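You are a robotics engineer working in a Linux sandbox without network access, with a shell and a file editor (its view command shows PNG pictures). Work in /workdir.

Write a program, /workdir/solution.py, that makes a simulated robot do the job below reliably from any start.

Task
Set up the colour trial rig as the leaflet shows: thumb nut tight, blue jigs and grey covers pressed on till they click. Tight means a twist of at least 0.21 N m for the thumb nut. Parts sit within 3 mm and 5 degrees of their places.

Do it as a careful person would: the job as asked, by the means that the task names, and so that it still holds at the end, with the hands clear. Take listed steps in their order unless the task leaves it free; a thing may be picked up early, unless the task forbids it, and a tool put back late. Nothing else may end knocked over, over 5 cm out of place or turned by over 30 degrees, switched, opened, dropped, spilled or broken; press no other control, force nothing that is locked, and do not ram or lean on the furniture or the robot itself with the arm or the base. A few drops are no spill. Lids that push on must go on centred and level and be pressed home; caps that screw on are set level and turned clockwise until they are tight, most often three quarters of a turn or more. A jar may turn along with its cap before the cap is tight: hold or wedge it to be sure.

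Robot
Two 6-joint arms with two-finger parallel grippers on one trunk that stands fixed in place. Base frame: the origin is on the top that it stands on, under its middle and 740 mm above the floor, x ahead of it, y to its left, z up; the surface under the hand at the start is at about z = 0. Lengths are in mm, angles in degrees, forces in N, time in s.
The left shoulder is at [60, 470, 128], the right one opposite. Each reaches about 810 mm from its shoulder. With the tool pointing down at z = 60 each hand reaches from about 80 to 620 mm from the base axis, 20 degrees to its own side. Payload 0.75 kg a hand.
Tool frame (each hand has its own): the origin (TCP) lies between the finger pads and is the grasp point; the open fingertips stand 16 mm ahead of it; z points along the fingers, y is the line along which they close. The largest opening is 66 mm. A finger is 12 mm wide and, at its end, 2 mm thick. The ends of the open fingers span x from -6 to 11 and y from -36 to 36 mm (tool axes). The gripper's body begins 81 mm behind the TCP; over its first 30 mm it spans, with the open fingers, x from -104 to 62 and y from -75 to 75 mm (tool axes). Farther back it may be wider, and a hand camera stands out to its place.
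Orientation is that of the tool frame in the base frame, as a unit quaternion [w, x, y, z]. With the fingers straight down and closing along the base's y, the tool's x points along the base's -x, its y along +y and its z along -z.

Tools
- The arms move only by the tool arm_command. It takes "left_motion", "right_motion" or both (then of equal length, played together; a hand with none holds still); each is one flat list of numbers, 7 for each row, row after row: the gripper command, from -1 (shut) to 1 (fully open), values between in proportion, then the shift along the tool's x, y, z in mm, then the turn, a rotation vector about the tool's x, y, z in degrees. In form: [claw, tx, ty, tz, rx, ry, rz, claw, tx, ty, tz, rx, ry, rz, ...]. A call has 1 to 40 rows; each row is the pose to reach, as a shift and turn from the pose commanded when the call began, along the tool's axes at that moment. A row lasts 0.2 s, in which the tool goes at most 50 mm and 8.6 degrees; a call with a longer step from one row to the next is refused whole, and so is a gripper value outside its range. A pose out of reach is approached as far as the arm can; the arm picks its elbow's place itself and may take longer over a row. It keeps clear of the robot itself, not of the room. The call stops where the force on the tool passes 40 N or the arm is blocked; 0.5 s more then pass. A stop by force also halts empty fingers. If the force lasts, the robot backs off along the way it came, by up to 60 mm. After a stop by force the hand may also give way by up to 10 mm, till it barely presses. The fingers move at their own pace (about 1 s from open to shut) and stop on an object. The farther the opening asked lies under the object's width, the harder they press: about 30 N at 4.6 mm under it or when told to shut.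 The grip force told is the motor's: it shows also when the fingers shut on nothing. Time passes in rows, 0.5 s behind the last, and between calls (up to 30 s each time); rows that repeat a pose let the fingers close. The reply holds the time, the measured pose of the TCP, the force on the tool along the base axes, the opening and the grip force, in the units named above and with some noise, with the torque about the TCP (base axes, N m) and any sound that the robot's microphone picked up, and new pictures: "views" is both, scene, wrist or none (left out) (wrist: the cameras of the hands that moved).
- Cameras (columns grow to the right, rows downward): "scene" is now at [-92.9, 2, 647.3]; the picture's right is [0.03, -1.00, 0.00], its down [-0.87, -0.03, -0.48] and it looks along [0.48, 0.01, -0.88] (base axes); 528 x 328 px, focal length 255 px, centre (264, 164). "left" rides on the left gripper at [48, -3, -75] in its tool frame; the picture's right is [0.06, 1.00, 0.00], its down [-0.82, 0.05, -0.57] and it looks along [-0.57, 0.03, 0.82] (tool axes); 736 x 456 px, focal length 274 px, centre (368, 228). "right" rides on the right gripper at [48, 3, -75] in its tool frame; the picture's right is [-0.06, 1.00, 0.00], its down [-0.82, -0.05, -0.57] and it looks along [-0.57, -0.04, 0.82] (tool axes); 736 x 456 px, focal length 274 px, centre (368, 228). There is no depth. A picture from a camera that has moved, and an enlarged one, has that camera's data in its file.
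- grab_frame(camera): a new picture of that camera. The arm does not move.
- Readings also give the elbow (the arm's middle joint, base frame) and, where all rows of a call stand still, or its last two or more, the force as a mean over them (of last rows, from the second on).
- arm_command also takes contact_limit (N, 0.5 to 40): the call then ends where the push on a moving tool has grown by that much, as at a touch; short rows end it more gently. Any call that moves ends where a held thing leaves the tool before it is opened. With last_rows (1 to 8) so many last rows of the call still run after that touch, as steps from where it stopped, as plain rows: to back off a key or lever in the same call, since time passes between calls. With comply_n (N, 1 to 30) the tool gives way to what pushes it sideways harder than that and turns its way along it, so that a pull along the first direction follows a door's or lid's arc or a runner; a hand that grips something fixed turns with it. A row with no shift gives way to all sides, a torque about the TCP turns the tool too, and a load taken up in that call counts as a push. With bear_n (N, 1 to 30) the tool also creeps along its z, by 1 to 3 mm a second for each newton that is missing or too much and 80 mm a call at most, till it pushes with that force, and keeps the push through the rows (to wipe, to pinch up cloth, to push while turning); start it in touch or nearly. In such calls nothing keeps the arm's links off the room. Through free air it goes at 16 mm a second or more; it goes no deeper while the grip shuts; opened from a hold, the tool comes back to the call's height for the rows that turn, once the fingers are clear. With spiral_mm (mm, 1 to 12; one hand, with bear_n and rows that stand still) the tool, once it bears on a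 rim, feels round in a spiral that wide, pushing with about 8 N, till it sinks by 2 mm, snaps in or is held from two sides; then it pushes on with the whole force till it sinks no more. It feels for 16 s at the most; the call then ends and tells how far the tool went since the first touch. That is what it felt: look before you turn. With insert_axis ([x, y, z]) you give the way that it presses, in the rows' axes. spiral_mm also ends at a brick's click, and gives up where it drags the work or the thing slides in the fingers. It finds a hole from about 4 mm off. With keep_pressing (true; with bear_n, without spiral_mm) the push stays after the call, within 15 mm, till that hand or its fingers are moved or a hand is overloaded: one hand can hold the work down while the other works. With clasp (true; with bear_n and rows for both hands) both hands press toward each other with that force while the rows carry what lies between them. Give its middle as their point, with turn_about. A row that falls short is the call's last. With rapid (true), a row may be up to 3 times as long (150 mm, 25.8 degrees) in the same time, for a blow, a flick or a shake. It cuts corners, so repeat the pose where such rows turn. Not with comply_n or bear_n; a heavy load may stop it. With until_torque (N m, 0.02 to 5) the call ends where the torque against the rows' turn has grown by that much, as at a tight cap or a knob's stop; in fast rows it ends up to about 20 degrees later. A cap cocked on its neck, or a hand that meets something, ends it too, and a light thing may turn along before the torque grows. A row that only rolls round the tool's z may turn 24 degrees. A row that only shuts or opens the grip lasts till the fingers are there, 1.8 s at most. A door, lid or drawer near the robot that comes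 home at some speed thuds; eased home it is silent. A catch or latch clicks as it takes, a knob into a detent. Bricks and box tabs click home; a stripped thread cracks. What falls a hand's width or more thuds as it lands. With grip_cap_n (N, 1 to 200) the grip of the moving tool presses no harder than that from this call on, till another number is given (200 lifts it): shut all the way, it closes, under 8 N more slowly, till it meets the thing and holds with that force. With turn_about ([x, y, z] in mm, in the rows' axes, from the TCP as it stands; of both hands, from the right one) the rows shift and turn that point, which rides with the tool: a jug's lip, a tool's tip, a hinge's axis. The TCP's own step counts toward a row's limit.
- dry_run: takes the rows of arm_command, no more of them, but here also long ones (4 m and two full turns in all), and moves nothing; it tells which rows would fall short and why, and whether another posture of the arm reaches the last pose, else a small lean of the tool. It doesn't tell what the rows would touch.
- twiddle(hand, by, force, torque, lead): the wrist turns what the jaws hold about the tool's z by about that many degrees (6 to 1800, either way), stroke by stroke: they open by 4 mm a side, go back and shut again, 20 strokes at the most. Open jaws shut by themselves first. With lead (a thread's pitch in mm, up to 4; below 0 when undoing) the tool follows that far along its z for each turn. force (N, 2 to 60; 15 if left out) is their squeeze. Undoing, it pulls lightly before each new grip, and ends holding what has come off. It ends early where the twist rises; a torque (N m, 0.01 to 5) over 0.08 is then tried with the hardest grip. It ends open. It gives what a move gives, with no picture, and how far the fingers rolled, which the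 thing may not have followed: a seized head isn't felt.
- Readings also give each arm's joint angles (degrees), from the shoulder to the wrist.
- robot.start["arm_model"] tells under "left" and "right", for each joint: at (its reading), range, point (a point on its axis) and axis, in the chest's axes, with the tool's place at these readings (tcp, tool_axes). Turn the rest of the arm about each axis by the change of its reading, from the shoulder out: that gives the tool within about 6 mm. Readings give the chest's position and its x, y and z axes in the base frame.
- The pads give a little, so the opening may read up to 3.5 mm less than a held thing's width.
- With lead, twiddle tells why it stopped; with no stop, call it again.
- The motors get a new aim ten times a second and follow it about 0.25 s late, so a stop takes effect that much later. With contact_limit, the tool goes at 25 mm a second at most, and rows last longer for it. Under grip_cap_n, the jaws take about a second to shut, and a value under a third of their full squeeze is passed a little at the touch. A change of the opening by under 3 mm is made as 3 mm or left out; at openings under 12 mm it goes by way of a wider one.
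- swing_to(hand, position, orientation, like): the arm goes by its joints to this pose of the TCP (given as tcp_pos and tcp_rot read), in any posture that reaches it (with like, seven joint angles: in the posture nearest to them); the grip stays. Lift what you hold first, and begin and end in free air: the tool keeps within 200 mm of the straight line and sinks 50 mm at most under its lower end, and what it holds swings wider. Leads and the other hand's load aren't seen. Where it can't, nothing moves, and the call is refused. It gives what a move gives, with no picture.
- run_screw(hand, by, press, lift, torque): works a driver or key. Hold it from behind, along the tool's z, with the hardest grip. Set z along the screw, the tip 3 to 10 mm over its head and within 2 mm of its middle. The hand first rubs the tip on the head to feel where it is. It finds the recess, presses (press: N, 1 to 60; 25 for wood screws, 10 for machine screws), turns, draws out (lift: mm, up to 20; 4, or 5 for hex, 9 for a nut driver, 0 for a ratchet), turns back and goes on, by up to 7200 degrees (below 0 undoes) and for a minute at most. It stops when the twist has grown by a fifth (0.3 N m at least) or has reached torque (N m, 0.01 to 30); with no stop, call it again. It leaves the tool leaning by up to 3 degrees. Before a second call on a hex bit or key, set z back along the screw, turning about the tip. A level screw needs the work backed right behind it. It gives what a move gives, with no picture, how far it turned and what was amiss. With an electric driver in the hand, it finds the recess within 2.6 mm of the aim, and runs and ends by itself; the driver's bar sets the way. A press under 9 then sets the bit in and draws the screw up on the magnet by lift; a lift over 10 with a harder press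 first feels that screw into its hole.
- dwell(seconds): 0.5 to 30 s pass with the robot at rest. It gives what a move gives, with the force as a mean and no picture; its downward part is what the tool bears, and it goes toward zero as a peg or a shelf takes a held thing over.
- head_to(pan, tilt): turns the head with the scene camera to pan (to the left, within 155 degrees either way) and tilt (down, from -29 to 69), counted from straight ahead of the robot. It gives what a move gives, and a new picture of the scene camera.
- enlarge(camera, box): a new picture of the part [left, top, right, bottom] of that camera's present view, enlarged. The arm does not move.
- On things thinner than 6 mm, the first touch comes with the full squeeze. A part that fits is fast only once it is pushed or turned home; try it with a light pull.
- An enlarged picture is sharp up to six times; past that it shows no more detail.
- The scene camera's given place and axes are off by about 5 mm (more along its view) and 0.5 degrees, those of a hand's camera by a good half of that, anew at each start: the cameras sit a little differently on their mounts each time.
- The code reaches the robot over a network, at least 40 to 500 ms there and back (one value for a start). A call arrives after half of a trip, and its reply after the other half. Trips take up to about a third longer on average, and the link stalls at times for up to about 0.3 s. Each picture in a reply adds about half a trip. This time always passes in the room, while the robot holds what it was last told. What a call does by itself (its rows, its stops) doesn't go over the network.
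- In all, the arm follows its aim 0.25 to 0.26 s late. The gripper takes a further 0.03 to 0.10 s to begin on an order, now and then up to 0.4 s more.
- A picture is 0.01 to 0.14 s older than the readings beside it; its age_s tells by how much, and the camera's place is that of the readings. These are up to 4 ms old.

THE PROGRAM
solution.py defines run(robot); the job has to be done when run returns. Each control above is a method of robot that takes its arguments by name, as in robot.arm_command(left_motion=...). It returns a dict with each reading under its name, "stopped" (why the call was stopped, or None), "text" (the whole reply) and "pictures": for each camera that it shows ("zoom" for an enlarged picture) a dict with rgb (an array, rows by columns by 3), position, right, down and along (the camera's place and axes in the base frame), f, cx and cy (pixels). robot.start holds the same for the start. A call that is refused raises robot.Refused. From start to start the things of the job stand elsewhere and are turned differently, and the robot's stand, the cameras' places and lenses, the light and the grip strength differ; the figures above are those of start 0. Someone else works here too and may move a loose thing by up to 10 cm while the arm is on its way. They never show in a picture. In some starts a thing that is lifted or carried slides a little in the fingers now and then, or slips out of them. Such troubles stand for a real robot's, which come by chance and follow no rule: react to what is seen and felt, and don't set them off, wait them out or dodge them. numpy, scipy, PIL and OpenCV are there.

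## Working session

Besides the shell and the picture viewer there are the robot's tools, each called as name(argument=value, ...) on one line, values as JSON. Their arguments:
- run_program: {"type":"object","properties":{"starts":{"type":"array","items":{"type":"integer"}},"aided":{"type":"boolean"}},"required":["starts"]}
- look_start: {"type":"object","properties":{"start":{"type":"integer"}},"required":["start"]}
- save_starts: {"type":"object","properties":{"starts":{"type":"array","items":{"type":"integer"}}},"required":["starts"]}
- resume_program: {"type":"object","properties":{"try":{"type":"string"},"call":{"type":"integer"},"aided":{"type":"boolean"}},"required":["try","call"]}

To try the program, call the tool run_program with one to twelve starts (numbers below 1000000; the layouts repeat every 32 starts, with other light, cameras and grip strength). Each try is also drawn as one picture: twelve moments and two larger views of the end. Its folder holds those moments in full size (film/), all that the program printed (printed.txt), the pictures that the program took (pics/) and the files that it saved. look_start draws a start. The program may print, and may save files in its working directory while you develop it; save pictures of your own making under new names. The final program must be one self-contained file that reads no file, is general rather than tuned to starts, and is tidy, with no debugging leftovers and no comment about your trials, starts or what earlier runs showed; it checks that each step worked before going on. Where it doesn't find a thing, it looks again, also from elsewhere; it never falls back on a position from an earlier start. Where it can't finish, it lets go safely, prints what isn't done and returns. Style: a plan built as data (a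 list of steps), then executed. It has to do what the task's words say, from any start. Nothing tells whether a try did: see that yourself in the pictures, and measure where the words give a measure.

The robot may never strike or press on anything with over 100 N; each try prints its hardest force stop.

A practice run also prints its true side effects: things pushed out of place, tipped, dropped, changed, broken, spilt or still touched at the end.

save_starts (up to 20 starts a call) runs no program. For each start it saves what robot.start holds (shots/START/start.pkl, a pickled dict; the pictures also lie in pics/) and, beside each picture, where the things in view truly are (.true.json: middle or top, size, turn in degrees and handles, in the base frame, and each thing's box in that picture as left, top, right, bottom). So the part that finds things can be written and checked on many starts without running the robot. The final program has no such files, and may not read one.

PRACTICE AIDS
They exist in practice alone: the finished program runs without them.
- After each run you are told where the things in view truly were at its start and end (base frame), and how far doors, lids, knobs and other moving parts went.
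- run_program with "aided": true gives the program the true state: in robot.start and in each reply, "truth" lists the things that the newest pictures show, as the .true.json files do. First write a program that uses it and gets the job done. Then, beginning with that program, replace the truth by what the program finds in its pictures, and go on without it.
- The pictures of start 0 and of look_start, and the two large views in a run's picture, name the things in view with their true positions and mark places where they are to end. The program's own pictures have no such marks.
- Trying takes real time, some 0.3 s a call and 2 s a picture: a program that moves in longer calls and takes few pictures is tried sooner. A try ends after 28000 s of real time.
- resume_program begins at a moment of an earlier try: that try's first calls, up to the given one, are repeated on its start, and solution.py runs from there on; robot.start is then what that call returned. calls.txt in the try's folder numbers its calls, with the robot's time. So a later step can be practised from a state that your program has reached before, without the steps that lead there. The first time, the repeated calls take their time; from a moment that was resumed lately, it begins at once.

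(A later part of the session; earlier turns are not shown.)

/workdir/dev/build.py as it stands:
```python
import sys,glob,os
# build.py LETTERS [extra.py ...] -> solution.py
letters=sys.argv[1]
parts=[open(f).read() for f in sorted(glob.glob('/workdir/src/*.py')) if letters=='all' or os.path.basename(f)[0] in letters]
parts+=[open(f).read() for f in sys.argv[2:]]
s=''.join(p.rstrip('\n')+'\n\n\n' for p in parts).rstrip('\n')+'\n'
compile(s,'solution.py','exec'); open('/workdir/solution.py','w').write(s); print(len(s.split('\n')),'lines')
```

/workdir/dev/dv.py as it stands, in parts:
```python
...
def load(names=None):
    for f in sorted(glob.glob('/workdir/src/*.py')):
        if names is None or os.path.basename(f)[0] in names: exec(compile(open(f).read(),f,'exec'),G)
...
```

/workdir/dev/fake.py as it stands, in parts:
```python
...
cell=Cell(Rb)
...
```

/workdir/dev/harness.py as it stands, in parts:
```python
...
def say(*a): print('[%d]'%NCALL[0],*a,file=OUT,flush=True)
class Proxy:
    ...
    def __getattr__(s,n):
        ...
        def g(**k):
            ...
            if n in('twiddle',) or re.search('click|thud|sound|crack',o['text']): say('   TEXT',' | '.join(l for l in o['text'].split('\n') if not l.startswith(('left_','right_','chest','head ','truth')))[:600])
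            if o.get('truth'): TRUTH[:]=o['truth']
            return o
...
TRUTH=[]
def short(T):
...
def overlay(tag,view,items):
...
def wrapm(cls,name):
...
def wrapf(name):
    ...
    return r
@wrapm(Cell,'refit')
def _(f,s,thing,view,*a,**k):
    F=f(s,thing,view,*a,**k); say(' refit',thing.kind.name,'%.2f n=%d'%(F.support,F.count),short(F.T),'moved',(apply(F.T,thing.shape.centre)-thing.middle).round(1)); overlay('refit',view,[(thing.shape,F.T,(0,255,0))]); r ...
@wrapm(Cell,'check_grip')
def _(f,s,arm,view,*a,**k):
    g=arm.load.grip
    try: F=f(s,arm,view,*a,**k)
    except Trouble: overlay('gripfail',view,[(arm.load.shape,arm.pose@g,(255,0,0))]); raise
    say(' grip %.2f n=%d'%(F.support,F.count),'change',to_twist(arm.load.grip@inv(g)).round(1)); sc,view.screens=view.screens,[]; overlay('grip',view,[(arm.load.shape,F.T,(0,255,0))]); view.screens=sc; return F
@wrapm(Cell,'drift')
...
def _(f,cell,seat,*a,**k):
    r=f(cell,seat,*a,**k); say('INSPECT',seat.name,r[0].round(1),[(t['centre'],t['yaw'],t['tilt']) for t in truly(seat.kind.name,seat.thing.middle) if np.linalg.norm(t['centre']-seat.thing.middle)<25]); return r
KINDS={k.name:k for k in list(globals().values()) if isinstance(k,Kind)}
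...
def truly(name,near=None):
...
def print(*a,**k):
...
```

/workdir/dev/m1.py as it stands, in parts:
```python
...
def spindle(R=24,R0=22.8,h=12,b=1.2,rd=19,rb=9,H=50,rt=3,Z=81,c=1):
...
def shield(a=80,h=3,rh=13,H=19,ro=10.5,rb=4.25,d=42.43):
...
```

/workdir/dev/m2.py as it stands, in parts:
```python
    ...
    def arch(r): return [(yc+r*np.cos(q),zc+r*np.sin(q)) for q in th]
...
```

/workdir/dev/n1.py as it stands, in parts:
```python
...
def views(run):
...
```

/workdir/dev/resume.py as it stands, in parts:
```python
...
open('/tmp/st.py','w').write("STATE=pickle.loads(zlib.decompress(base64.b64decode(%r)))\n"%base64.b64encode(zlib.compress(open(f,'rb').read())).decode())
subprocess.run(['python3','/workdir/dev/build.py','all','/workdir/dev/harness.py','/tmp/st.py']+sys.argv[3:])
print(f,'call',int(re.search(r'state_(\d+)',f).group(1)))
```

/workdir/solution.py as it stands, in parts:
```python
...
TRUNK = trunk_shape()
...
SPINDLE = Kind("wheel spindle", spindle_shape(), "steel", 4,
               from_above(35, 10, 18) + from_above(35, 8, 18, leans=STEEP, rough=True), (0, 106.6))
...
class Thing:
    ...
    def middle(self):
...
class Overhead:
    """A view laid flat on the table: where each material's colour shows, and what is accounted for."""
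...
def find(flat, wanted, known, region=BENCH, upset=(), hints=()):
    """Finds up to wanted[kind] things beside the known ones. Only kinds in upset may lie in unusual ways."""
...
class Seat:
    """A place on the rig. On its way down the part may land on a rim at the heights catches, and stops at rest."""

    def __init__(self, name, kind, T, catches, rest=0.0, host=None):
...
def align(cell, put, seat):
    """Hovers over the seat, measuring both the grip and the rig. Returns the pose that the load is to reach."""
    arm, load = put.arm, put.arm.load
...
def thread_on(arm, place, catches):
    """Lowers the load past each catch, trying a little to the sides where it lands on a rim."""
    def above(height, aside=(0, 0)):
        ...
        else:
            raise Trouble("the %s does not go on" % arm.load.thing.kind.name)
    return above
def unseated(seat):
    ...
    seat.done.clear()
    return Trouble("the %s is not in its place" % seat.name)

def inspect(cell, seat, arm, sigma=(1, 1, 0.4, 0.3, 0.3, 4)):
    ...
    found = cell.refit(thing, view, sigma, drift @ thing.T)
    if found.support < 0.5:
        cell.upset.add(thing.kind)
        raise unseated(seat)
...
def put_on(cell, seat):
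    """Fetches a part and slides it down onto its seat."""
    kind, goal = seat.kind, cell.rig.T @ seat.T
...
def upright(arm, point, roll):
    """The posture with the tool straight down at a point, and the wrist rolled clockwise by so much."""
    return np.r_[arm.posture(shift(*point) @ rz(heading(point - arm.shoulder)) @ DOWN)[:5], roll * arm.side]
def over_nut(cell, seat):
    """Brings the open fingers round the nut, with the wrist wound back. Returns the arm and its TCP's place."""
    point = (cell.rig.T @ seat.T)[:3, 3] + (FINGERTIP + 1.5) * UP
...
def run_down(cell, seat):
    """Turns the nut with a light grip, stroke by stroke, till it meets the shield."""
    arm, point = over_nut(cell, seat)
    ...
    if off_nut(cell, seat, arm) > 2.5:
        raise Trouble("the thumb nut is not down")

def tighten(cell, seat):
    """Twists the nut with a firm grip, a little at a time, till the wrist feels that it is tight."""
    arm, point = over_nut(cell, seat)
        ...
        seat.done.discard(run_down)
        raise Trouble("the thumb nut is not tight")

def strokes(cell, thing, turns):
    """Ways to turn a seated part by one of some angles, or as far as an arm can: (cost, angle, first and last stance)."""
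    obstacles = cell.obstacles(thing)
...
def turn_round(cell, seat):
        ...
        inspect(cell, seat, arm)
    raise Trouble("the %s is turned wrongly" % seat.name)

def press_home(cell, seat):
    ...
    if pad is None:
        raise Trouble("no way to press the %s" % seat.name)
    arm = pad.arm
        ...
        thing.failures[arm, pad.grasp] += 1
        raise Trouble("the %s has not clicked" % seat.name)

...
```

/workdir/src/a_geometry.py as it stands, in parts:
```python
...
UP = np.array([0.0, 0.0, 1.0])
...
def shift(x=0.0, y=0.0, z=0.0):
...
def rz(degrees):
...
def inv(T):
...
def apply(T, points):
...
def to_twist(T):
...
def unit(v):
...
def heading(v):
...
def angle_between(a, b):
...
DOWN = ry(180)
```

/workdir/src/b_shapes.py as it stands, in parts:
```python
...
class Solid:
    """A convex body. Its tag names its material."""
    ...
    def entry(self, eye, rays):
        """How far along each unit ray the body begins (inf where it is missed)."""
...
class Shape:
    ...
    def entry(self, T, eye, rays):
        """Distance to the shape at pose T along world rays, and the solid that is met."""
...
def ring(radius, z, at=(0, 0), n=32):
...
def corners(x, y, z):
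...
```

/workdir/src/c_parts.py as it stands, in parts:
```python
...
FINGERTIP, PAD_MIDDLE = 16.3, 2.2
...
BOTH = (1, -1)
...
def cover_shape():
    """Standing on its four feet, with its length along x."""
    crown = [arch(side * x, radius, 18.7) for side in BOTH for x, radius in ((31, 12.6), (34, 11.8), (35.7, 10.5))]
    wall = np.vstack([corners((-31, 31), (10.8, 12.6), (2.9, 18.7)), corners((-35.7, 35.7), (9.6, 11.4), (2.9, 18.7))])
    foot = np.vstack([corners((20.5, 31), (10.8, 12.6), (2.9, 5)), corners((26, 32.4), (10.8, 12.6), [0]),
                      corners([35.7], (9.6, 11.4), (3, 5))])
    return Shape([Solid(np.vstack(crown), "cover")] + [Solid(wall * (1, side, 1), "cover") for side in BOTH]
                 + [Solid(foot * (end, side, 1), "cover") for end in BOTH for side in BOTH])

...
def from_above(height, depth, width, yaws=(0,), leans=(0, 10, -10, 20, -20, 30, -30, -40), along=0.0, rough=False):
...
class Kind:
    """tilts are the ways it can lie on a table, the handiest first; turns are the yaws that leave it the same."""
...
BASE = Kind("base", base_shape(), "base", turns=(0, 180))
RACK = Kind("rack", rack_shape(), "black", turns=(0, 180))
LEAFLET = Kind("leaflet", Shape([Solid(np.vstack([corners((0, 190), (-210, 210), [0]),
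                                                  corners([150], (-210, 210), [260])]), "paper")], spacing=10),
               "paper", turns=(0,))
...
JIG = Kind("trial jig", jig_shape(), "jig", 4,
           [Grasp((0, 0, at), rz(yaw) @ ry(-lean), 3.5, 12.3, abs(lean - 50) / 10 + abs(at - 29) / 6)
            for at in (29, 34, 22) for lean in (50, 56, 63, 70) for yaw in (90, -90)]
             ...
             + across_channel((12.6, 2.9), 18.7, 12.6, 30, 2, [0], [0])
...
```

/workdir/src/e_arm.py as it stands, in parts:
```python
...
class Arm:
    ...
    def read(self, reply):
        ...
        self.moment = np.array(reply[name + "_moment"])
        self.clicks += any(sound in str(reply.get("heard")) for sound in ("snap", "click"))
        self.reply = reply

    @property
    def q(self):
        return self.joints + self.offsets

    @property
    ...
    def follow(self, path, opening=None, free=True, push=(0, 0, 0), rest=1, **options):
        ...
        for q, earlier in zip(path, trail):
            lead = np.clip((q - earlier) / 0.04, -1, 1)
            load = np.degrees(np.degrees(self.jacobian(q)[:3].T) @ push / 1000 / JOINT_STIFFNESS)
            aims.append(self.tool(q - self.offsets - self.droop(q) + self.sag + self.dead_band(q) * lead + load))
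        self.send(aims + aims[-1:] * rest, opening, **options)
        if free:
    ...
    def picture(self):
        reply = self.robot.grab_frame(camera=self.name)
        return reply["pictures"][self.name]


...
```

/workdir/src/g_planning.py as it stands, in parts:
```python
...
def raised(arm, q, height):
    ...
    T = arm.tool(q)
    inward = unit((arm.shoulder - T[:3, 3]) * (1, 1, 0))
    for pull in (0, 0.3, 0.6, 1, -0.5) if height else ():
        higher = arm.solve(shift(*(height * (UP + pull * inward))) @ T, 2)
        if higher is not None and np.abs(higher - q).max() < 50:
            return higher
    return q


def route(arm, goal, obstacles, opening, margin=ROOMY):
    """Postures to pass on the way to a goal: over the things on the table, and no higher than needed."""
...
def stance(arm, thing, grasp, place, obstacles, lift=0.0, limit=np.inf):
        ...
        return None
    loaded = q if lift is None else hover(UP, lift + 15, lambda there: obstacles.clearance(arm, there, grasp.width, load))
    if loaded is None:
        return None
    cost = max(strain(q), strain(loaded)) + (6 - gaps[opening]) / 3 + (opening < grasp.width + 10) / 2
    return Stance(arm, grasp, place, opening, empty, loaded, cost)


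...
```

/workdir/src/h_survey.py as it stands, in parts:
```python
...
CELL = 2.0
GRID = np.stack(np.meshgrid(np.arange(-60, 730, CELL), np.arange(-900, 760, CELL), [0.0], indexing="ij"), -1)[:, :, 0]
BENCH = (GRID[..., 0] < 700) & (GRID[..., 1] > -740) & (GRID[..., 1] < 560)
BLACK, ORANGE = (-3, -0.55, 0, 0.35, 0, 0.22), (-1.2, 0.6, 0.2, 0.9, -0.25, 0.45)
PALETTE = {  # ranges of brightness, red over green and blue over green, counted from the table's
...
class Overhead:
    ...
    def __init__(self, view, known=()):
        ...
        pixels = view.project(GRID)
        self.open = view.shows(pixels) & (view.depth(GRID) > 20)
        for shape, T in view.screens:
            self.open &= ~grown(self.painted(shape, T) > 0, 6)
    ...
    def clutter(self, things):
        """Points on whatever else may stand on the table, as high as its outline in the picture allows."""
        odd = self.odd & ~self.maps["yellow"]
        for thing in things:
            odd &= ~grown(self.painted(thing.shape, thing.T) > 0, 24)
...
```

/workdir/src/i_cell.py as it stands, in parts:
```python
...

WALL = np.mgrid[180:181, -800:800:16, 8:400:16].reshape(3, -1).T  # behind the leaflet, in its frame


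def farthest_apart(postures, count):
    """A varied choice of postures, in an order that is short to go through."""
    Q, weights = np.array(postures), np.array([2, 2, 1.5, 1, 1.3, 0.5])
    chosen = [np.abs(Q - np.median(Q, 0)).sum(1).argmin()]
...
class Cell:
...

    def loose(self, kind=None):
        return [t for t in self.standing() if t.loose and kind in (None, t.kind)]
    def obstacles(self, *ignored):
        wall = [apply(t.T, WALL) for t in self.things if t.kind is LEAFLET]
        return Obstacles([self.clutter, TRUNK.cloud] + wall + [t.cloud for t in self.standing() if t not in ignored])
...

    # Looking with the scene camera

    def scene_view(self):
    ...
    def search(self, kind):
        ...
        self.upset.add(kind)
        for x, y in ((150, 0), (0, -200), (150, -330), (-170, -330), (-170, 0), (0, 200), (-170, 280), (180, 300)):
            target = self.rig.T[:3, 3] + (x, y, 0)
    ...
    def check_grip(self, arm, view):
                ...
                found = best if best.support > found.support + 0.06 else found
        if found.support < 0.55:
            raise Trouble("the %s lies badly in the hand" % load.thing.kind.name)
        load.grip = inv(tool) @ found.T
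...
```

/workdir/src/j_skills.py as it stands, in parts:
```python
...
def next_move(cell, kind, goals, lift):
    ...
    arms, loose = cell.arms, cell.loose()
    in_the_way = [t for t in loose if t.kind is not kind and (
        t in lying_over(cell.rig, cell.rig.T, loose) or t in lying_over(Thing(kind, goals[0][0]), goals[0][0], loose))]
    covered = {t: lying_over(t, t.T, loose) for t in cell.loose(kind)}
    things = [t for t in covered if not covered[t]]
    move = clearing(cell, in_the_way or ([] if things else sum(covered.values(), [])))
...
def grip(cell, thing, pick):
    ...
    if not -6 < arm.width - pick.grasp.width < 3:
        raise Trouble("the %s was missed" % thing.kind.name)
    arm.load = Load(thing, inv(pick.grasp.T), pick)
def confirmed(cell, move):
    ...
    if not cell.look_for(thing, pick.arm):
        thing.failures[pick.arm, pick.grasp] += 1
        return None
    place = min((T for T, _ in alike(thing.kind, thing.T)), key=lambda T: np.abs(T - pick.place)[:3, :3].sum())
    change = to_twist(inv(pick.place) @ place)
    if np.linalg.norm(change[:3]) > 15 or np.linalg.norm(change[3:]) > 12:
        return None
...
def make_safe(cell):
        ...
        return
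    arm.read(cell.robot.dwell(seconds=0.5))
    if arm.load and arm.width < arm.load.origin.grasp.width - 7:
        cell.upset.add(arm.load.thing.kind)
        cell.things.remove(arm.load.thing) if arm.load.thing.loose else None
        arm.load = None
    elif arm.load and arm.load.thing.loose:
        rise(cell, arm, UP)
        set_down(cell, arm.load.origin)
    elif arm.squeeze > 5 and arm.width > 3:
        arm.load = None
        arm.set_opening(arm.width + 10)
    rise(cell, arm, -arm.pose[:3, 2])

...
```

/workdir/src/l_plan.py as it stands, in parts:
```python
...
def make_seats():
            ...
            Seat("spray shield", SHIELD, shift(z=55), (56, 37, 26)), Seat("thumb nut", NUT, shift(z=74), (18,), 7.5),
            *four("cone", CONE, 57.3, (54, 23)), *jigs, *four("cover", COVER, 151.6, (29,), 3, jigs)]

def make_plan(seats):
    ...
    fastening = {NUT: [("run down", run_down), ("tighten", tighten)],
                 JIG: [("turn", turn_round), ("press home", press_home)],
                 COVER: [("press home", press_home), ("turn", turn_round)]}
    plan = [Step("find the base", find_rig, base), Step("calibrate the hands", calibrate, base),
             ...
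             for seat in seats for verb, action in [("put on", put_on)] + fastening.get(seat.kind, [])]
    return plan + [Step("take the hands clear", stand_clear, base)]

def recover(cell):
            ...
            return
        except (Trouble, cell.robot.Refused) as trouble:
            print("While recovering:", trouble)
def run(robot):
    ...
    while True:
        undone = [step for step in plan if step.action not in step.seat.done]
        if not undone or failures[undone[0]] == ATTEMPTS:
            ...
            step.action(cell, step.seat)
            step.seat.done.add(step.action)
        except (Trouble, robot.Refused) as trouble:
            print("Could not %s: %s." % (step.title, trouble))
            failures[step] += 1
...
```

View /tmp/m.png

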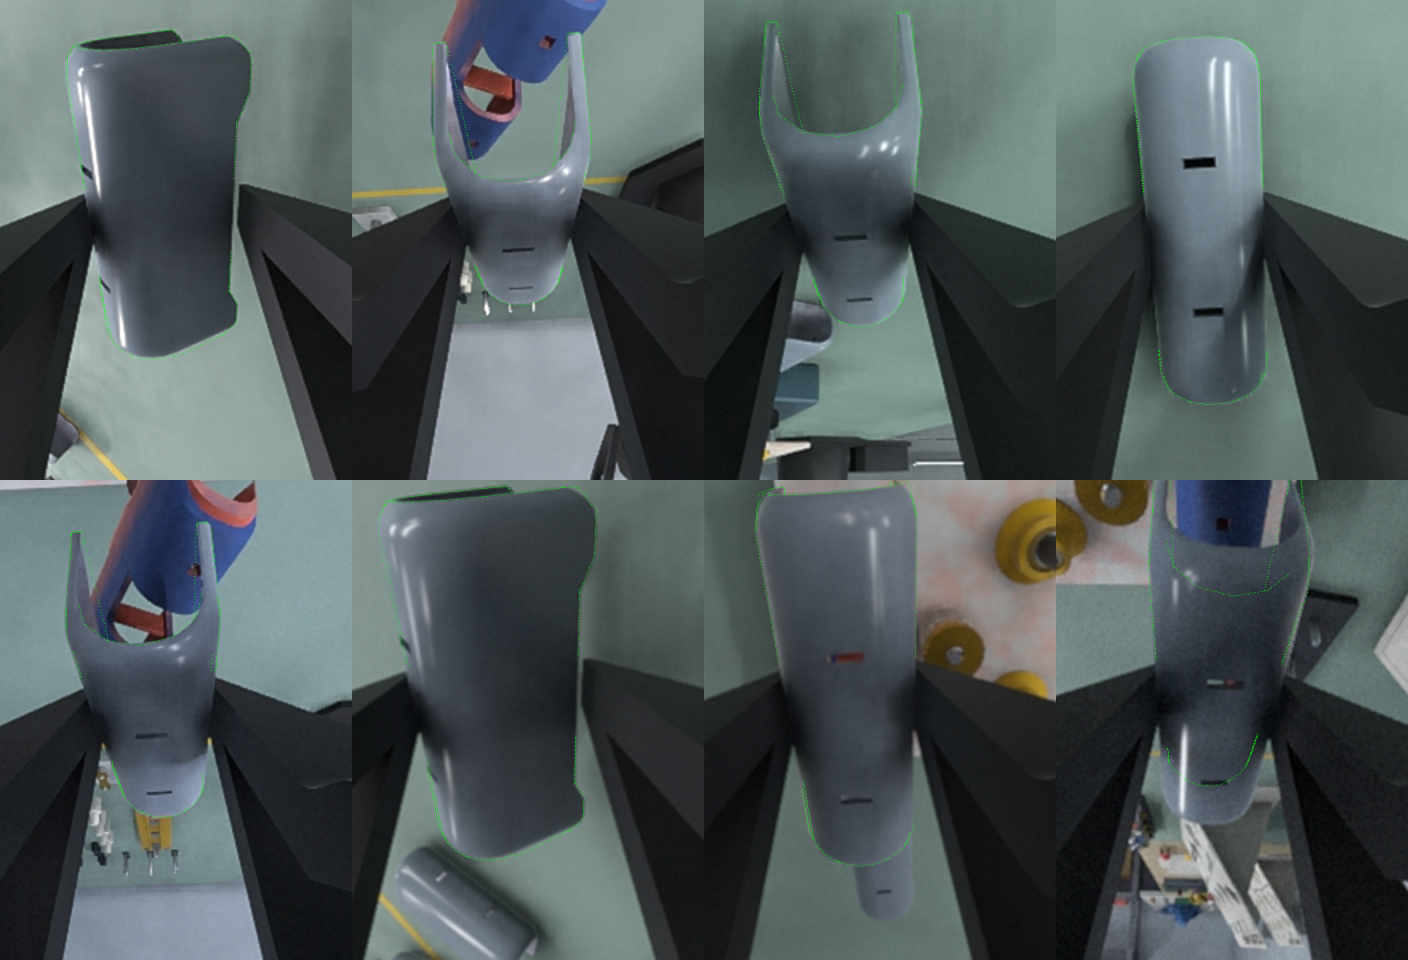

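```bash
cd /workdir; cp -r src /tmp/src_028; python3 - <<'E'
import re
def sub(f,a,b,n=1):
    s=open('src/'+f).read(); assert s.count(a)>=1,(f,a); open('src/'+f,'w').write(s.replace(a,b) if n==0 else s.replace(a,b,n))
# cover
sub('c_parts.py','''    crown = [arch(side * x, radius, 18.7) for side in BOTH for x, radius in ((31, 12.6), (34, 11.8), (35.7, 10.5))]
''','''    profile = ((31, 10.8), (31, 12.6), (34, 11.8), (35.7, 10.5), (35.7, 9.5))
    crown = np.array([arch(side * x, radius, 18.7) for side in BOTH for x, radius in profile])
''')
sub('c_parts.py','''    return Shape([Solid(np.vstack(crown), "cover")] + [Solid(wall * (1, side, 1), "cover") for side in BOTH]
''','''    return Shape([Solid(crown[:, k:k + 3].reshape(-1, 3), "cover") for k in range(0, 10, 2)]
                 + [Solid(wall * (1, side, 1), "cover") for side in BOTH]
''')
# table edge
sub('c_parts.py','''LEAFLET = Kind("leaflet", Shape([Solid(np.vstack([corners((0, 190), (-210, 210), [0]),''','''LEAFLET = Kind("leaflet", Shape([Solid(np.vstack([corners((0, 190), (-210, 210), [0]),''')
sub('h_survey.py','np.arange(-60, 730, CELL)','np.arange(-60, 780, CELL)')
sub('h_survey.py','BENCH = (GRID[..., 0] < 700) & (GRID[..., 1] > -740) & (GRID[..., 1] < 560)\n','BENCH = (GRID[..., 1] > -740) & (GRID[..., 1] < 560)\nFAR_EDGE = 196  # of the table, from the foot of the leaflet\n')
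sub('h_survey.py','''        self.open = view.shows(pixels) & (view.depth(GRID) > 20)
''','''        edge = next((t.T[0, 3] + FAR_EDGE for t in known if t.kind is LEAFLET), 730)
        self.open = view.shows(pixels) & (view.depth(GRID) > 20) & (GRID[..., 0] < edge - 4)
''')
sub('h_survey.py','''        odd = self.odd & ~self.maps["yellow"]
''','''        odd = self.odd & ~self.maps["yellow"] & (GRID[..., 0] < self.edge - 20)
''')
sub('h_survey.py','''        edge = next((t.T[0, 3] + FAR_EDGE for t in known if t.kind is LEAFLET), 730)
        self.open = view.shows(pixels) & (view.depth(GRID) > 20) & (GRID[..., 0] < edge - 4)
''','''        self.edge = next((t.T[0, 3] + FAR_EDGE for t in known if t.kind is LEAFLET), 730)
        self.open = view.shows(pixels) & (view.depth(GRID) > 20) & (GRID[..., 0] < self.edge - 4)
''')
sub('i_cell.py','''WALL = np.mgrid[180:181, -800:800:16, 8:400:16].reshape(3, -1).T  # behind the leaflet, in its frame''','''WALL = np.mgrid[FAR_EDGE:FAR_EDGE + 1, -900:900:12, 8:400:12].reshape(3, -1).T''')
sub('i_cell.py','''        wall = [apply(t.T, WALL) for t in self.things if t.kind is LEAFLET]''','''        wall = [WALL + (t.T[0, 3], 0, 0) for t in self.things if t.kind is LEAFLET]''')
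# slanted lift
sub('g_planning.py','''    loaded = q if lift is None else hover(UP, lift + 15, lambda there: obstacles.clearance(arm, there, grasp.width, load))
    if loaded is None:
        return None
    cost = max(strain(q), strain(loaded)) + (6 - gaps[opening]) / 3 + (opening < grasp.width + 10) / 2
    return Stance(arm, grasp, place, opening, empty, loaded, cost)
''','''    inward = unit((arm.shoulder - T[:3, 3]) * (1, 1, 0))
    for slant in (0, 0.35) if lift == 0 and place[2, 3] < 45 else (0,):
        loaded = q if lift is None else hover(unit(UP + slant * inward), lift + 15,
                                              lambda there: obstacles.clearance(arm, there, grasp.width, load))
        if loaded is not None:
            cost = max(strain(q), strain(loaded)) + (6 - gaps[opening]) / 3 + (opening < grasp.width + 10) / 2
            return Stance(arm, grasp, place, opening, empty, loaded, cost + 6 * slant)
    return None
''')
# arm
sub('e_arm.py','''            lead = np.clip((q - earlier) / 0.04, -1, 1)
            load = np.degrees(np.degrees(self.jacobian(q)[:3].T) @ push / 1000 / JOINT_STIFFNESS)
''','''            load = np.degrees(np.degrees(self.jacobian(q)[:3].T) @ push / 1000 / JOINT_STIFFNESS)
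            lead = np.clip((load if np.any(push) else q - earlier) / 0.04, -1, 1)
''')
sub('e_arm.py','''        reply = self.robot.grab_frame(camera=self.name)
        return reply["pictures"][self.name]
''','''        self.read(self.robot.grab_frame(camera=self.name))
        return self.reply["pictures"][self.name]

    def holds(self):
        """Whether the load is still between the fingers."""
        self.read(self.robot.dwell(seconds=0.5))
        return self.load is not None and self.width > self.load.origin.grasp.width - 7
''')
# cell
sub('i_cell.py','''    def loose(self, kind=None):''','''    def forget(self, thing):
        """Gives up what is known of a thing, which may have fallen anywhere."""
        self.upset.add(thing.kind)
        self.things = [t for t in self.things if t is not thing]

    @property
    def clicks(self):
        return sum(arm.clicks for arm in self.arms)

    def loose(self, kind=None):''')
sub('i_cell.py','''    # Looking with the scene camera
''','''    def visit(self, thing, count):
        """Takes a hand to places from which a thing on the rig shows well, at a slant, and yields it at each."""
        points, others = thing.cloud[::len(thing.cloud) // 40 + 1], self.neighbours(thing)
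        options, visited = [], []
        for arm in self.arms:
            for q in self.viewpoints(arm, thing.middle, 190, (35, 50), 25):
                eye = (arm.tool(q) @ arm.mount)[:3, 3]
                met = np.min([shape.entry(T, eye, unit(points - eye))[0] for shape, T in others], 0)
                hidden = np.mean(met < np.linalg.norm(points - eye, axis=1) - 8)
                options.append((10 * hidden + strain(q) + (arm is not self.at_work), arm, q, eye))
        for _, arm, q, eye in sorted(options, key=lambda option: option[0]):
            if len(visited) < count and all(np.linalg.norm(eye - other) > 90 for other in visited):
                visited.append(eye)
                self.travel(arm, q, FULL_OPENING)
                yield arm

    # Looking with the scene camera
''')
sub('i_cell.py','''        for x, y in ((150, 0), (0, -200), (150, -330), (-170, -330), (-170, 0), (0, 200), (-170, 280), (180, 300)):''',
'''        for x, y in SEARCH_ROUND:''')
sub('i_cell.py','''

def farthest_apart''','''
SEARCH_ROUND = ((0, 0), (150, 0), (0, -200), (220, -330), (0, -480), (-170, -330), (-170, 0), (0, 200), (-170, 280),
                (220, 300))  # points of the table to look at for a lost thing, counted from the rig


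def farthest_apart''')
sub('i_cell.py','''        if found.support < 0.55:
            raise Trouble("the %s lies badly''','''        if found.support < 0.5:
            raise Trouble("the %s lies badly''')
# skills
sub('j_skills.py','''    in_the_way = [t for t in loose if t.kind is not kind and (
        t in lying_over(cell.rig, cell.rig.T, loose) or t in lying_over(Thing(kind, goals[0][0]), goals[0][0], loose))]
    covered = {t: lying_over(t, t.T, loose) for t in cell.loose(kind)}
''','''    on_rig = lying_over(Thing(kind, goals[0][0]), goals[0][0], loose) + lying_over(cell.rig, cell.rig.T, loose)
    in_the_way = [t for t in on_rig if t.kind is not kind]
    covered = {t: lying_over(t, t.T, loose) for t in [t for t in on_rig if t.kind is kind][:1] or cell.loose(kind)}
''')
sub('j_skills.py','''        thing.failures[pick.arm, pick.grasp] += 1
        return None
    place =''','''        thing.failures[pick.arm, pick.grasp] += 1
        if sum(thing.failures.values()) > 2:
            cell.forget(thing)
        return None
    place =''')
sub('j_skills.py','''    arm.read(cell.robot.dwell(seconds=0.5))
    if arm.load and arm.width < arm.load.origin.grasp.width - 7:
        cell.upset.add(arm.load.thing.kind)
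        cell.things.remove(arm.load.thing) if arm.load.thing.loose else None
        arm.load = None
    elif arm.load and arm.load.thing.loose:
        rise(cell, arm, UP)
        set_down(cell, arm.load.origin)
    elif arm.squeeze > 5 and arm.width > 3:
        arm.load = None
        arm.set_opening(arm.width + 10)
''','''    if arm.holds():
        rise(cell, arm, UP)
        set_down(cell, arm.load.origin)
    elif arm.load:
        cell.forget(arm.load.thing)
        arm.load = None
    elif arm.squeeze > 5 and arm.width > 3:
        arm.set_opening(arm.width + 10)
''')
E
cat > src/k_assembly.py <<'E'
# --------------------------------------------------------------------------
# Checking the parts on the rig
# --------------------------------------------------------------------------

LEANS = (0, 10, -10, 20, -20, 30, -30)
HOLDS = {JIG: [g for along in (15, -15) for g in from_above(88, 4, 20, (0, 180), LEANS, along)],
         COVER: from_above(19, 5, 25.2, (0, 180), LEANS)}  # for turning and pressing a part on its seat
SURE, UNSURE = (1, 1, 0.6, 0.3, 0.3, 4), (1.5, 1.5, 4, 1.5, 1.5, 4)


class Seat:
    """A place on the rig. On its way down the part may land on a rim at the heights catches, and stops at rest.
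    A part that sits on another has that one's seat as its host."""

    def __init__(self, name, kind, T, catches, rest=0.0, host=None):
        self.name, self.kind, self.T, self.catches, self.rest, self.host = name, kind, T, catches, rest, host
        self.thing, self.clicks_before, self.done = None, 0, set()

    def redo(self, action):
        self.done = {step for step in self.done if step.action is not action}

    def turn(self, angle):
        """Notes that the part has turned on its spindle."""
        for seat in filter(None, (self, self.host)):
            seat.thing.T = seat.thing.T @ rz(angle)

    def vacate(self):
        """Counts the part as loose again, and its steps as undone."""
        self.thing.seat, self.thing, self.done = None, None, set()


def sight(cell, seat, view, expected, sigma):
    """Fits a part on the rig; it may have been turned, or have stuck on its way down. None if it does not show clearly."""
    def clarity(found):
        return found.support * min(found.count / 45, 1)

    found = cell.refit(seat.thing, view, sigma, expected)
    if found.support < 0.7:
        changes = [shift(z=catch - seat.rest) for catch in seat.catches]
        changes += [rz(yaw) for yaw in range(-80, 81, 10) if yaw and seat.kind in HOLDS]
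        best = max((cell.refit(seat.thing, view, sigma, expected @ change) for change in changes), key=clarity)
        found = best if clarity(best) > max(found.support + 0.15, 0.65) else found
    return found.T if clarity(found) > 0.55 else None


def locate(cell, seat, view):
    """The pose of a part on the rig, as the hand that took the view has to go by."""
    expected = cell.drift(view) @ seat.thing.T
    seen = sight(cell, seat, view, expected, SURE)
    change = to_twist(inv(expected) @ seen) if seen is not None else np.zeros(6)
    if seat.kind in HOLDS:
        seat.turn(change[5])
    if abs(change[5]) > 8:
        seat.redo(turn_round)
        raise Trouble("the %s has been turned" % seat.name)
    T = expected @ shift(*change[:2]) @ rz(change[5])
    return shift(*T[:3, 3]) @ rz(heading(T[:3, 0]))


def inspect(cell, seat, slanted=False):
    """Makes sure that a part is on its seat, from where the hand is or else from other sides. Returns its height over it."""
    thing, goal, T = seat.thing, cell.rig.T @ seat.T, None
    here = [cell.at_work] if cell.at_work and not slanted else []
    for arm in itertools.chain(here, cell.visit(thing, 3)):
        view = cell.view(arm)
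        drift = cell.drift(view)
        seen = sight(cell, seat, view, drift @ thing.T, UNSURE)
        if seen is None:
            continue
        T, ray = inv(drift) @ seen, unit(apply(seen, thing.shape.centre) - view.eye)
        off = apply(T, thing.shape.centre) - apply(goal, thing.shape.centre)
        off -= ray * (off[:2] @ ray[:2]) / (ray[:2] @ ray[:2] + 0.05)  # distance is what a picture tells least well
        if np.hypot(*off[:2]) < 3.5 and -5 < off[2] < seat.rest + 5 and angle_between(T[:3, 2], UP) < 6:
            seat.turn(heading((inv(thing.T) @ T)[:3, 0]))
            return off[2]
    seat.vacate()
    if T is None:
        cell.forget(thing)
    else:
        thing.T = T
    raise Trouble("the %s is not in its place" % seat.name)


# --------------------------------------------------------------------------
# Putting the rig together
# --------------------------------------------------------------------------

SEARCH = [(0, 0), (0, 0)] + [tuple(ring(radius, 0, n=6)[k, :2]) for radius in (1.3, 2.5) for k in (0, 3, 1, 4, 2, 5)]
PITCH, STROKE, TWIST = 1.25, 165, 0.33


def align(cell, put, seat):
    """Hovers over the seat, measuring both the grip and the rig. Returns the pose that the load is to reach."""
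    arm, load = put.arm, put.arm.load
    on_host = seat.host and inv(seat.host.thing.T) @ put.place
    for _ in range(2):
        view = cell.view(arm)
        cell.check_grip(arm, view)
        place = locate(cell, seat.host, view) @ on_host if seat.host else cell.drift(view) @ put.place
        arm.glide(shift(z=seat.catches[0] + 7) @ place @ inv(load.grip), 10)
    return place


def thread_on(arm, seat, place):
    """Lowers the load past each catch, trying a little to the sides where it lands on a rim."""
    def above(height, aside=(0, 0)):
        return shift(*aside, height) @ place @ inv(arm.load.grip)

    for catch in seat.catches:
        for aside in SEARCH:
            if catch == seat.catches[0]:
                arm.settle(above(catch + 3, aside), 0.5, 2)
            else:
                arm.glide(above(catch + 3, aside), 5, free=False)
            arm.glide(above(catch - 8, aside), 3, free=False)
            if (arm.pose @ arm.load.grip)[2, 3] - place[2, 3] < catch - 3.5:
                break
        else:
            raise Trouble("the %s does not go on" % seat.name)
    arm.glide(above(seat.rest - 1), 5, free=False)


def put_on(cell, seat):
    """Fetches a part and slides it down onto its seat."""
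    kind, goal = seat.kind, cell.rig.T @ seat.T
    if seat.host:
        goal = seat.host.thing.T @ inv(seat.host.T) @ seat.T
    goals = [(goal @ rz(yaw), abs(yaw) / 180) for yaw in range(-180, 180, 15)] if kind is JIG else alike(kind, goal)
    put = fetch(cell, kind, goals, seat.catches[0])
    arm, thing = put.arm, put.arm.load.thing
    cell.travel(arm, put.loaded)
    seat.clicks_before = cell.clicks
    try:
        thread_on(arm, seat, align(cell, put, seat))
    except Trouble:
        if arm.holds():
            if seat.host:
                seat.host.redo(turn_round)
            raise
    let_go(put)
    thing.T, thing.seat, seat.thing = shift(z=seat.rest) @ (goal if seat.host else put.place), seat, thing
    thing.failures.clear()
    inspect(cell, seat)


def upright(arm, point, roll):
    """The posture with the tool straight down at a point, and the wrist rolled clockwise by so much."""
    return np.r_[arm.posture(shift(*point) @ rz(heading(point - arm.shoulder)) @ DOWN)[:5], roll * arm.side]


def over_nut(cell, seat):
    """Brings the open fingers round the nut, with the wrist wound back. Returns the arm and its TCP's place."""
    point = seat.thing.T[:3, 3] + (FINGERTIP + 1.5) * UP
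    arm = min(cell.arms, key=lambda a: np.linalg.norm(point - a.shoulder))
    cell.travel(arm, upright(arm, point + 60 * UP, -STROKE), 42)
    point[:2] = locate(cell, seat, cell.view(arm))[:2, 3]
    close_in(arm, arm.tool(upright(arm, point, -STROKE)), 60)
    return arm, point


def off_nut(arm):
    arm.set_opening(42)
    arm.glide(shift(z=60) @ arm.pose, 12)


def set_height(cell, seat, height):
    seat.thing.T[2, 3] = (cell.rig.T @ seat.T)[2, 3] + np.clip(height, 0, seat.rest)


def run_down(cell, seat):
    """Turns the nut with a light grip, stroke by stroke, till it meets the shield."""
    arm, point = over_nut(cell, seat)
    lowest = (cell.rig.T @ seat.T)[2, 3] + FINGERTIP + 1.5
    for _ in range(10):
        arm.set_opening(0, most=12)
        point[2] = max(point[2] - PITCH * STROKE / 180, lowest)
        try:
            arm.sweep([upright(arm, point, STROKE)], free=False, until_torque=0.12)
        except Stopped:
            break
        arm.set_opening(42)
        arm.sweep([upright(arm, point, -STROKE)])
    set_height(cell, seat, point[2] - lowest)
    off_nut(arm)
    height = inspect(cell, seat, slanted=True)
    set_height(cell, seat, height)
    if height > 2.5:
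        raise Trouble("the thumb nut is not down")


def tighten(cell, seat):
    """Twists the nut with a firm grip, a little at a time, till the wrist feels that it is tight."""
    arm, point = over_nut(cell, seat)
    arm.set_opening(0)
    for roll in np.arange(2 - STROKE, 0, 2):
        arm.follow([upright(arm, point, roll)], free=False)
        if -arm.moment @ arm.pose[:3, 2] >= TWIST:
            set_height(cell, seat, 0)
            off_nut(arm)
            return
    seat.redo(run_down)
    raise Trouble("the thumb nut is not tight")


def holds(cell, thing):
    """The stances in which a hand can take hold of a part on its seat."""
    obstacles = cell.obstacles(thing)
    found = [stance(arm, thing, grasp, thing.T, obstacles, None) for arm in cell.arms for grasp in HOLDS[thing.kind]]
    for hold in filter(None, found):
        hold.cost += hold.grasp.cost + 2 * thing.failures[hold.arm, hold.grasp]
        yield hold


def strokes(cell, thing, turns):
    """Ways to turn a seated part by one of some angles, or as far as an arm can: (cost, angle, first and last stance)."""
    obstacles = cell.obstacles(thing)
    for first, turn in itertools.product(holds(cell, thing), turns):
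        arm, grasp = first.arm, first.grasp
        angles, last = [], arm.solve(thing.T @ grasp.T)
        for angle in np.linspace(0, turn, int(abs(turn) / 6) + 2)[1:]:
            q = arm.solve(thing.T @ rz(angle) @ grasp.T, 6)
            if q is None or np.abs(q - last).max() > 25 or obstacles.clearance(arm, q, first.opening, reach=3) < 3:
                break
            angles, last = [angle] + angles, q
        for angle in angles:
            end = stance(arm, thing, grasp, thing.T @ rz(angle), obstacles, None)
            if end:
                yield abs(turn - angle) / 6 + max(first.cost, end.cost + grasp.cost), angle, first, end
                break


def take_hold(cell, seat, hold, force):
    """Grips a part on its seat. Returns the part's pose as that hand sees it."""
    arm = hold.arm
    seat.thing.failures[arm, hold.grasp] += 1
    cell.travel(arm, hold.empty, hold.opening)
    seen = locate(cell, seat, cell.view(arm))
    close_in(arm, seen @ hold.grasp.T, np.linalg.norm(hold.way(hold.empty)))
    arm.set_opening(0, most=force)
    if abs(arm.width - hold.grasp.width) > 4:
        raise Trouble("the %s was missed" % seat.name)
    return seen


def turn_round(cell, seat):
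    """Looks at a jig or a cover, and turns it on its spindle till it points as in the leaflet."""
    thing, goal = seat.thing, cell.rig.T @ seat.T
    for _ in range(8):
        inspect(cell, seat)
        off = heading((inv(thing.T) @ goal)[:3, 0])
        if abs(off) < 2:
            return
        turns = [off] + [off - 360 * np.sign(off)] * int(abs(off) > 120)
        best = min(strokes(cell, thing, turns), key=lambda option: option[0], default=None)
        if best is None:
            break
        _, _, first, end = best
        arm, grasp = first.arm, first.grasp
        seen = take_hold(cell, seat, first, 15)
        turn = best[1] + heading((inv(thing.T) @ first.place)[:3, 0])
        arm.follow([arm.posture(seen @ rz(turn * share) @ grasp.T) for share in eased(abs(turn) / 6)], free=False)
        seat.turn(turn)
        let_go(end)
        thing.failures[arm, grasp] -= 1
    raise Trouble("the %s is turned wrongly" % seat.name)


def press_home(cell, seat):
    """Holds a part firmly and presses it down, harder and harder till it clicks; else it is to be put on anew."""
    for _ in range(2):
        if cell.clicks > seat.clicks_before:
            break
        hold = min(holds(cell, seat.thing), key=lambda option: option.cost, default=None)
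        if hold is None:
            raise Trouble("no way to press the %s" % seat.name)
        arm = hold.arm
        take_hold(cell, seat, hold, 200)
        q, start = arm.q, arm.pose[:3, 3]
        with contextlib.suppress(Stopped):
            for force in range(4, 46, 3):
                arm.follow([q], free=False, push=(0, 0, -force), rest=2)
                if cell.clicks > seat.clicks_before or np.linalg.norm(arm.pose[:3, 3] - start) > 9:
                    break
        arm.follow([arm.q], free=False)
        let_go(hold)
    if cell.clicks == seat.clicks_before:
        seat.vacate()
        raise Trouble("the %s has not clicked" % seat.name)
    set_height(cell, seat, 0)
E
python3 - <<'E'
def sub(f,a,b,n=1):
    s=open('/workdir/src/'+f).read(); assert s.count(a)>=1,(f,a); open('/workdir/src/'+f,'w').write(s.replace(a,b,n))
sub('l_plan.py','*four("cover", COVER, 151.6, (29,), 3, jigs)]','*four("cover", COVER, 151.6, (29,), 1, jigs)]')
sub('l_plan.py','''                 JIG: [("turn", turn_round), ("press home", press_home)],
                 COVER: [("press home", press_home), ("turn", turn_round)]}''','''                 JIG: [("turn", turn_round), ("press home", press_home), ("straighten", turn_round)],
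                 COVER: [("press home", press_home), ("straighten", turn_round)]}''')
sub('l_plan.py','''    return plan + [Step("take the hands clear"''','''    plan += [Step("check the %s" % seat.name, turn_round, seat) for seat in seats if seat.kind is COVER]
    return plan + [Step("take the hands clear"''')
sub('l_plan.py','if step.action not in step.seat.done]','if step not in step.seat.done]')
sub('l_plan.py','step.seat.done.add(step.action)','step.seat.done.add(step)')
sub('l_plan.py','''        except (Trouble, robot.Refused) as trouble:
            print("Could''','''        except (Trouble, robot.Refused, ValueError) as trouble:
            print("Could''')
sub('l_plan.py','except (Trouble, cell.robot.Refused) as trouble','except (Trouble, cell.robot.Refused, ValueError) as trouble')
E
python3 - <<'E'
import pickle,glob
o=pickle.load(open(sorted(glob.glob('/workdir/runs/*/survey.pkl'))[-1],'rb')); print(list(o['tiles'][0].keys()))
E
grep -n "grab_frame" runs/028_start0/calls.txt | head -2
```

```text
['stopped', 'text', '4.00 times; it has an f, cx and cy of its own', 'truth', 'pictures']
17:17 33.1 s grab_frame
19:19 35.8 s grab_frame
```

```bash
cd /workdir; ls runs/*/*.pkl | grep -v -E "state_|log.pkl|mot.pkl|survey.pkl" | head; grep -l grab_frame dev/*.py runs/00*/solution.py | head; grep -h "!! grab" runs/028*/trace.txt | head -3 | cut -c1-200; grep -c "" runs/028_start0/calls.txt
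```

```text
runs/003_start0/solution.py
1214
```

```bash
cd /workdir; python3 - <<'E'
def sub(f,a,b,n=1):
    s=open(f).read(); assert s.count(a)>=1,(f,a); open(f,'w').write(s.replace(a,b) if n==0 else s.replace(a,b,n))
sub('src/e_arm.py','''        self.read(self.robot.grab_frame(camera=self.name))
        return self.reply["pictures"][self.name]
''','''        reply = self.robot.grab_frame(camera=self.name)
        self.listen(reply)
        return reply["pictures"][self.name]
''')
sub('src/e_arm.py','''        self.clicks += any(sound in str(reply.get("heard")) for sound in ("snap", "click"))
        self.reply = reply
''','''        self.reply = reply
        self.listen(reply)

    def listen(self, reply):
        self.clicks += any(sound in str(reply.get("heard")) for sound in ("snap", "click"))
''')
sub('src/k_assembly.py','''    change = to_twist(inv(expected) @ seen) if seen is not None else np.zeros(6)
    if seat.kind in HOLDS:
        seat.turn(change[5])
    if abs(change[5]) > 8:
        seat.redo(turn_round)
        raise Trouble("the %s has been turned" % seat.name)
    T = expected @ shift(*change[:2]) @ rz(change[5])
    return shift(*T[:3, 3]) @ rz(heading(T[:3, 0]))
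''','''    seen = expected if seen is None else seen
    turn, top = heading((inv(expected) @ seen)[:3, 0]), seat.kind.shape.points[:, 2].max() * UP
    seat.turn(turn)
    if abs(turn) > 8:
        seat.redo(turn_round)
        raise Trouble("the %s has been turned" % seat.name)
    return shift(*apply(seen, top)[:2], (apply(expected, top) - top)[2]) @ rz(heading(seen[:3, 0]))
''')
sub('src/k_assembly.py','def holds(cell, thing):','def stances_at(cell, thing):')
sub('src/k_assembly.py','product(holds(cell','product(stances_at(cell')
sub('src/k_assembly.py','min(holds(cell','min(stances_at(cell')
s=open('dev/harness.py').read()
a=s.index("@wrapm(Cell,'refit')"); b=s.index("@wrapm(Cell,'check_grip')")
s=s[:a]+'''FITS=[]
@wrapm(Cell,'refit')
def _(f,s,thing,view,*a,**k):
    F=f(s,thing,view,*a,**k); FITS.append(F); return F
@wrapf('sight')
def _(f,cell,seat,view,expected,sigma):
    FITS.clear(); T=f(cell,seat,view,expected,sigma); F=next((x for x in FITS if x.T is T),FITS[0]); c=seat.thing.shape.centre
    say(' sight',seat.name,'%.2f n=%d'%(F.support,F.count),'NONE' if T is None else 'WIDE' if F is not FITS[0] else '',short(F.T),'moved',(apply(F.T,c)-apply(expected,c)).round(1)); overlay('sight',view,[(seat.thing.shape,F.T,(0,255,0) if T is not None else (255,0,0))]); return T
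'''+s[b:]
a=s.index("    r=f(cell,seat,*a,**k); say('INSPECT'"); b=s.index("KINDS=")
s=s[:a]+'''    r=f(cell,seat,*a,**k); say('INSPECT',seat.name,'h %.1f yaw %.1f'%(r,heading(seat.thing.T[:3,0])),[(t['centre'],t['yaw'],t['tilt']) for t in truly(seat.kind.name,seat.thing.middle) if np.linalg.norm(t['centre']-seat.thing.middle)<25]); return r
'''+s[b:]
s=s.replace("            if o.get('truth'): TRUTH","            if n=='grab_frame' and NCALL[0]<19: say('KEYS',list(o))\n            if o.get('truth'): TRUTH")
open('dev/harness.py','w').write(s)
open('dev/x_short.py','w').write('''
seats0=make_seats
def make_seats(): return [s for s in seats0() if s.kind in (SPINDLE,JIG,COVER) and s.name.startswith(('far right','near left'))]
''')
E
python3 dev/build.py all dev/harness.py dev/x_short.py; python3 -m pyflakes solution.py 2>/dev/null | head; python3 dev/det.py 0 1 9 14 17 2>&1 | cut -c1-200
cat > /tmp/t1.py <<'E'
import sys; sys.path.insert(0,'/workdir/dev')
from n1 import *
KINDS={k.name:k for k in list(globals().values()) if isinstance(k,Kind)}
for v in views('028_start1'):
    if v.d['call'] in (141,155):
        TH=[Thing(KINDS[n],T) for n,T,*_ in v.d['things']]; v.screens=[(TRUNK,np.eye(4))]
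        t0=time.time(); O=Overhead(v,TH); F=find(O,{SPINDLE:1},TH,upset=[SPINDLE]); print(v.d['call'],O.edge,[(t.merit,t.middle.round(),angle_between(t.T[:3,2],UP)) for t in F],time.time()-t0)
        if F: pickle.dump([(t.kind.name,t.T) for t in TH+F],open('/tmp/wall.pkl','wb'))
E
python3 /tmp/t1.py
```

```text
2376 lines
0 10s n=22 base 85 leaf 81 rack 88 whee 97 spin 88,86,84,83 shie 94 nut 80 cone 97,97,95,92 jig 93,92,89,89 cove 88,86,85,83 
1 9s n=22 base 81 leaf 70 rack 67 whee 96 spin 87,86,84,85 shie 94 nut 88 cone 98,97,96,94 jig 93,92,91,90 cove 94,93,93,88 
   off wheel spindle [642.0, 338.0, 41.0] [12. -1. -0.] yaw 0 tilt 0 0
9 12s n=22 base 84 leaf 69 rack 72 whee 91 spin 87,85,84,84 shie 91 nut 81 cone 98,94,95,95 jig 93,90,90,89 cove 95,92,92,88 
   off wheel spindle [638.0, 317.0, 41.0] [11.  2. -0.] yaw 0 tilt 0 0
14 10s n=22 base 76 leaf 88 rack 65 whee 97 spin 85,84,81,81 shie 94 nut 84 cone 99,98,95,93 jig 93,90,88,82 cove 89,84,84,80 
17 9s n=22 base 85 leaf 85 rack 90 whee 95 spin 84,81,78,78 shie 93 nut 83 cone 98,97,97,96 jig 91,91,91,93 cove 90,84,82,80 
141 744.657917466672 [(np.float32(0.8494377), array([719., 395.,  41.]), 0.03770491141992919)] 0.34171056747436523
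155 744.657917466672 [(np.float32(0.7941205), array([723., 398.,  41.]), 0.04039707175211283)] 2.3511033058166504
```

```bash
cd /workdir; cat dev/fake.py | head -20; cat > /tmp/t2.py <<'E'
import sys; sys.path.insert(0,'/workdir/dev')
from dv import *; globals().update(load())
KINDS={k.name:k for k in list(globals().values()) if isinstance(k,Kind)}
class R: start=pickle.load(open('/workdir/shots/1/start.pkl','rb'))
seats=make_seats(); cell=Cell(R,seats)
cell.things=[Thing(KINDS[n],T,1) for n,T in pickle.load(open('/tmp/wall.pkl','rb'))]; cell.rig=next(t for t in cell.things if t.kind is BASE)
for t in cell.things:
    if t.kind in PARTS and np.linalg.norm((t.middle-cell.rig.middle)[:2])<70: t.seat=seats[0]
t0=time.time(); m=next_move(cell,SPINDLE,alike(SPINDLE,cell.rig.T@seats[4].T),22); print(m.thing.middle,m.final,m.cost,m.pick.arm.name,SPINDLE.grasps.index(m.pick.grasp),m.pick.way(m.pick.loaded),time.time()-t0)
t=m.thing; t.seat=seats[0]
for th in [x for x in cell.things if x.seat][:3]:
    class C(Cell):
        def travel(s,arm,q,o): print('  visit',arm.name,q.round(),(arm.tool(q)@arm.mount)[:3,3].round())
    cell.__class__=C; t0=time.time(); list(cell.visit(th,3)); print(th.kind.name,time.time()-t0)
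E
python3 /tmp/t2.py
```

```text
# offline planning check of x_t1's choices
import os,pickle,time; os.chdir('/tmp')
exec(open('/workdir/solution.py').read())
class Rb: start=pickle.load(open('/workdir/shots/0/start.pkl','rb'))
cell=Cell(Rb)
cell.things=[Thing(KINDS[n],shift(x,y,0)@rz(yaw)@KINDS[n].rests[0]) for n,x,y,yaw in TR]; cell.rig=next(t for t in cell.things if t.kind is BASE)
for kind,rel,lift in [(WHEEL,shift(z=30),62)]+[(SPINDLE,shift(x,y,30),22) for x,y in PINS[::-1]]+[(SHIELD,shift(z=55),56),(NUT,shift(z=74),18)]+[(CONE,shift(x,y,57),54) for x,y in PINS]:
    opts=[]; t0=time.time()
    for t in cell.things:
        if t.kind is kind and not t.seat:
            p=transfer(cell.arms,t,t.T,alike(kind,cell.rig.T@rel),cell.obstacles(t),lift)
            if p: opts.append((p[0].cost+p[1].cost+p[0].grasp.cost,t,p))
    c,t,(pick,put)=min(opts,key=lambda o:o[0]); a=pick.arm; t1=time.time()
    a.joints=cell.parking(a); r1=route(a,pick.empty,cell.obstacles(),40); a.joints=pick.loaded; a.load=Load(t,inv(pick.grasp.T)); r2=route(a,put.loaded,cell.obstacles(),30); a.load=None
    print(kind.name,len(opts),pick.arm.name,'cost %.1f'%c,'lean %.0f'%angle_between(-pick.grasp.T[:3,2],UP),pick.opening,put.opening,pick.empty.round(0),put.loaded.round(0),'%.1fs %.1fs'%(t1-t0,time.time()-t1),[round(a.tool(q)[2,3]) for q in r1+r2])
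    t.T=put.place; t.seat=True
[722.77003568 398.05986463  40.53414904] False 10.601660904860914 left 8 [-14.78692977   1.52898639  42.47362604] 3.1534974575042725
  visit right [ 60.  16.  90.  -4.  50. -68.] [337. -94. 198.]
  visit right [66. 25. 73. -9. 71. 38.] [243. -39. 198.]
  visit left [ 72.  25.  76. -25.  76.   7.] [243.  70. 198.]
drive wheel 0.24400067329406738
  visit left [ 50.  15.  83.   3.  68. -11.] [325. 151. 227.]
  visit right [ 58.  27.  67.  -3.  61. -72.] [380. -52. 227.]
  visit right [59. 26. 69.  4. 61. 68.] [285.   3. 227.]
wheel spindle 0.23068022727966309
  visit right [67. 26. 66. -2. 74.  7.] [240. -36. 227.]
  visit left [60.  6. 96.  0. 64. -0.] [240. 153. 227.]
  visit right [  59.   22.   75.   11.   60. -105.] [349. -36. 227.]
wheel spindle 0.27498412132263184
```

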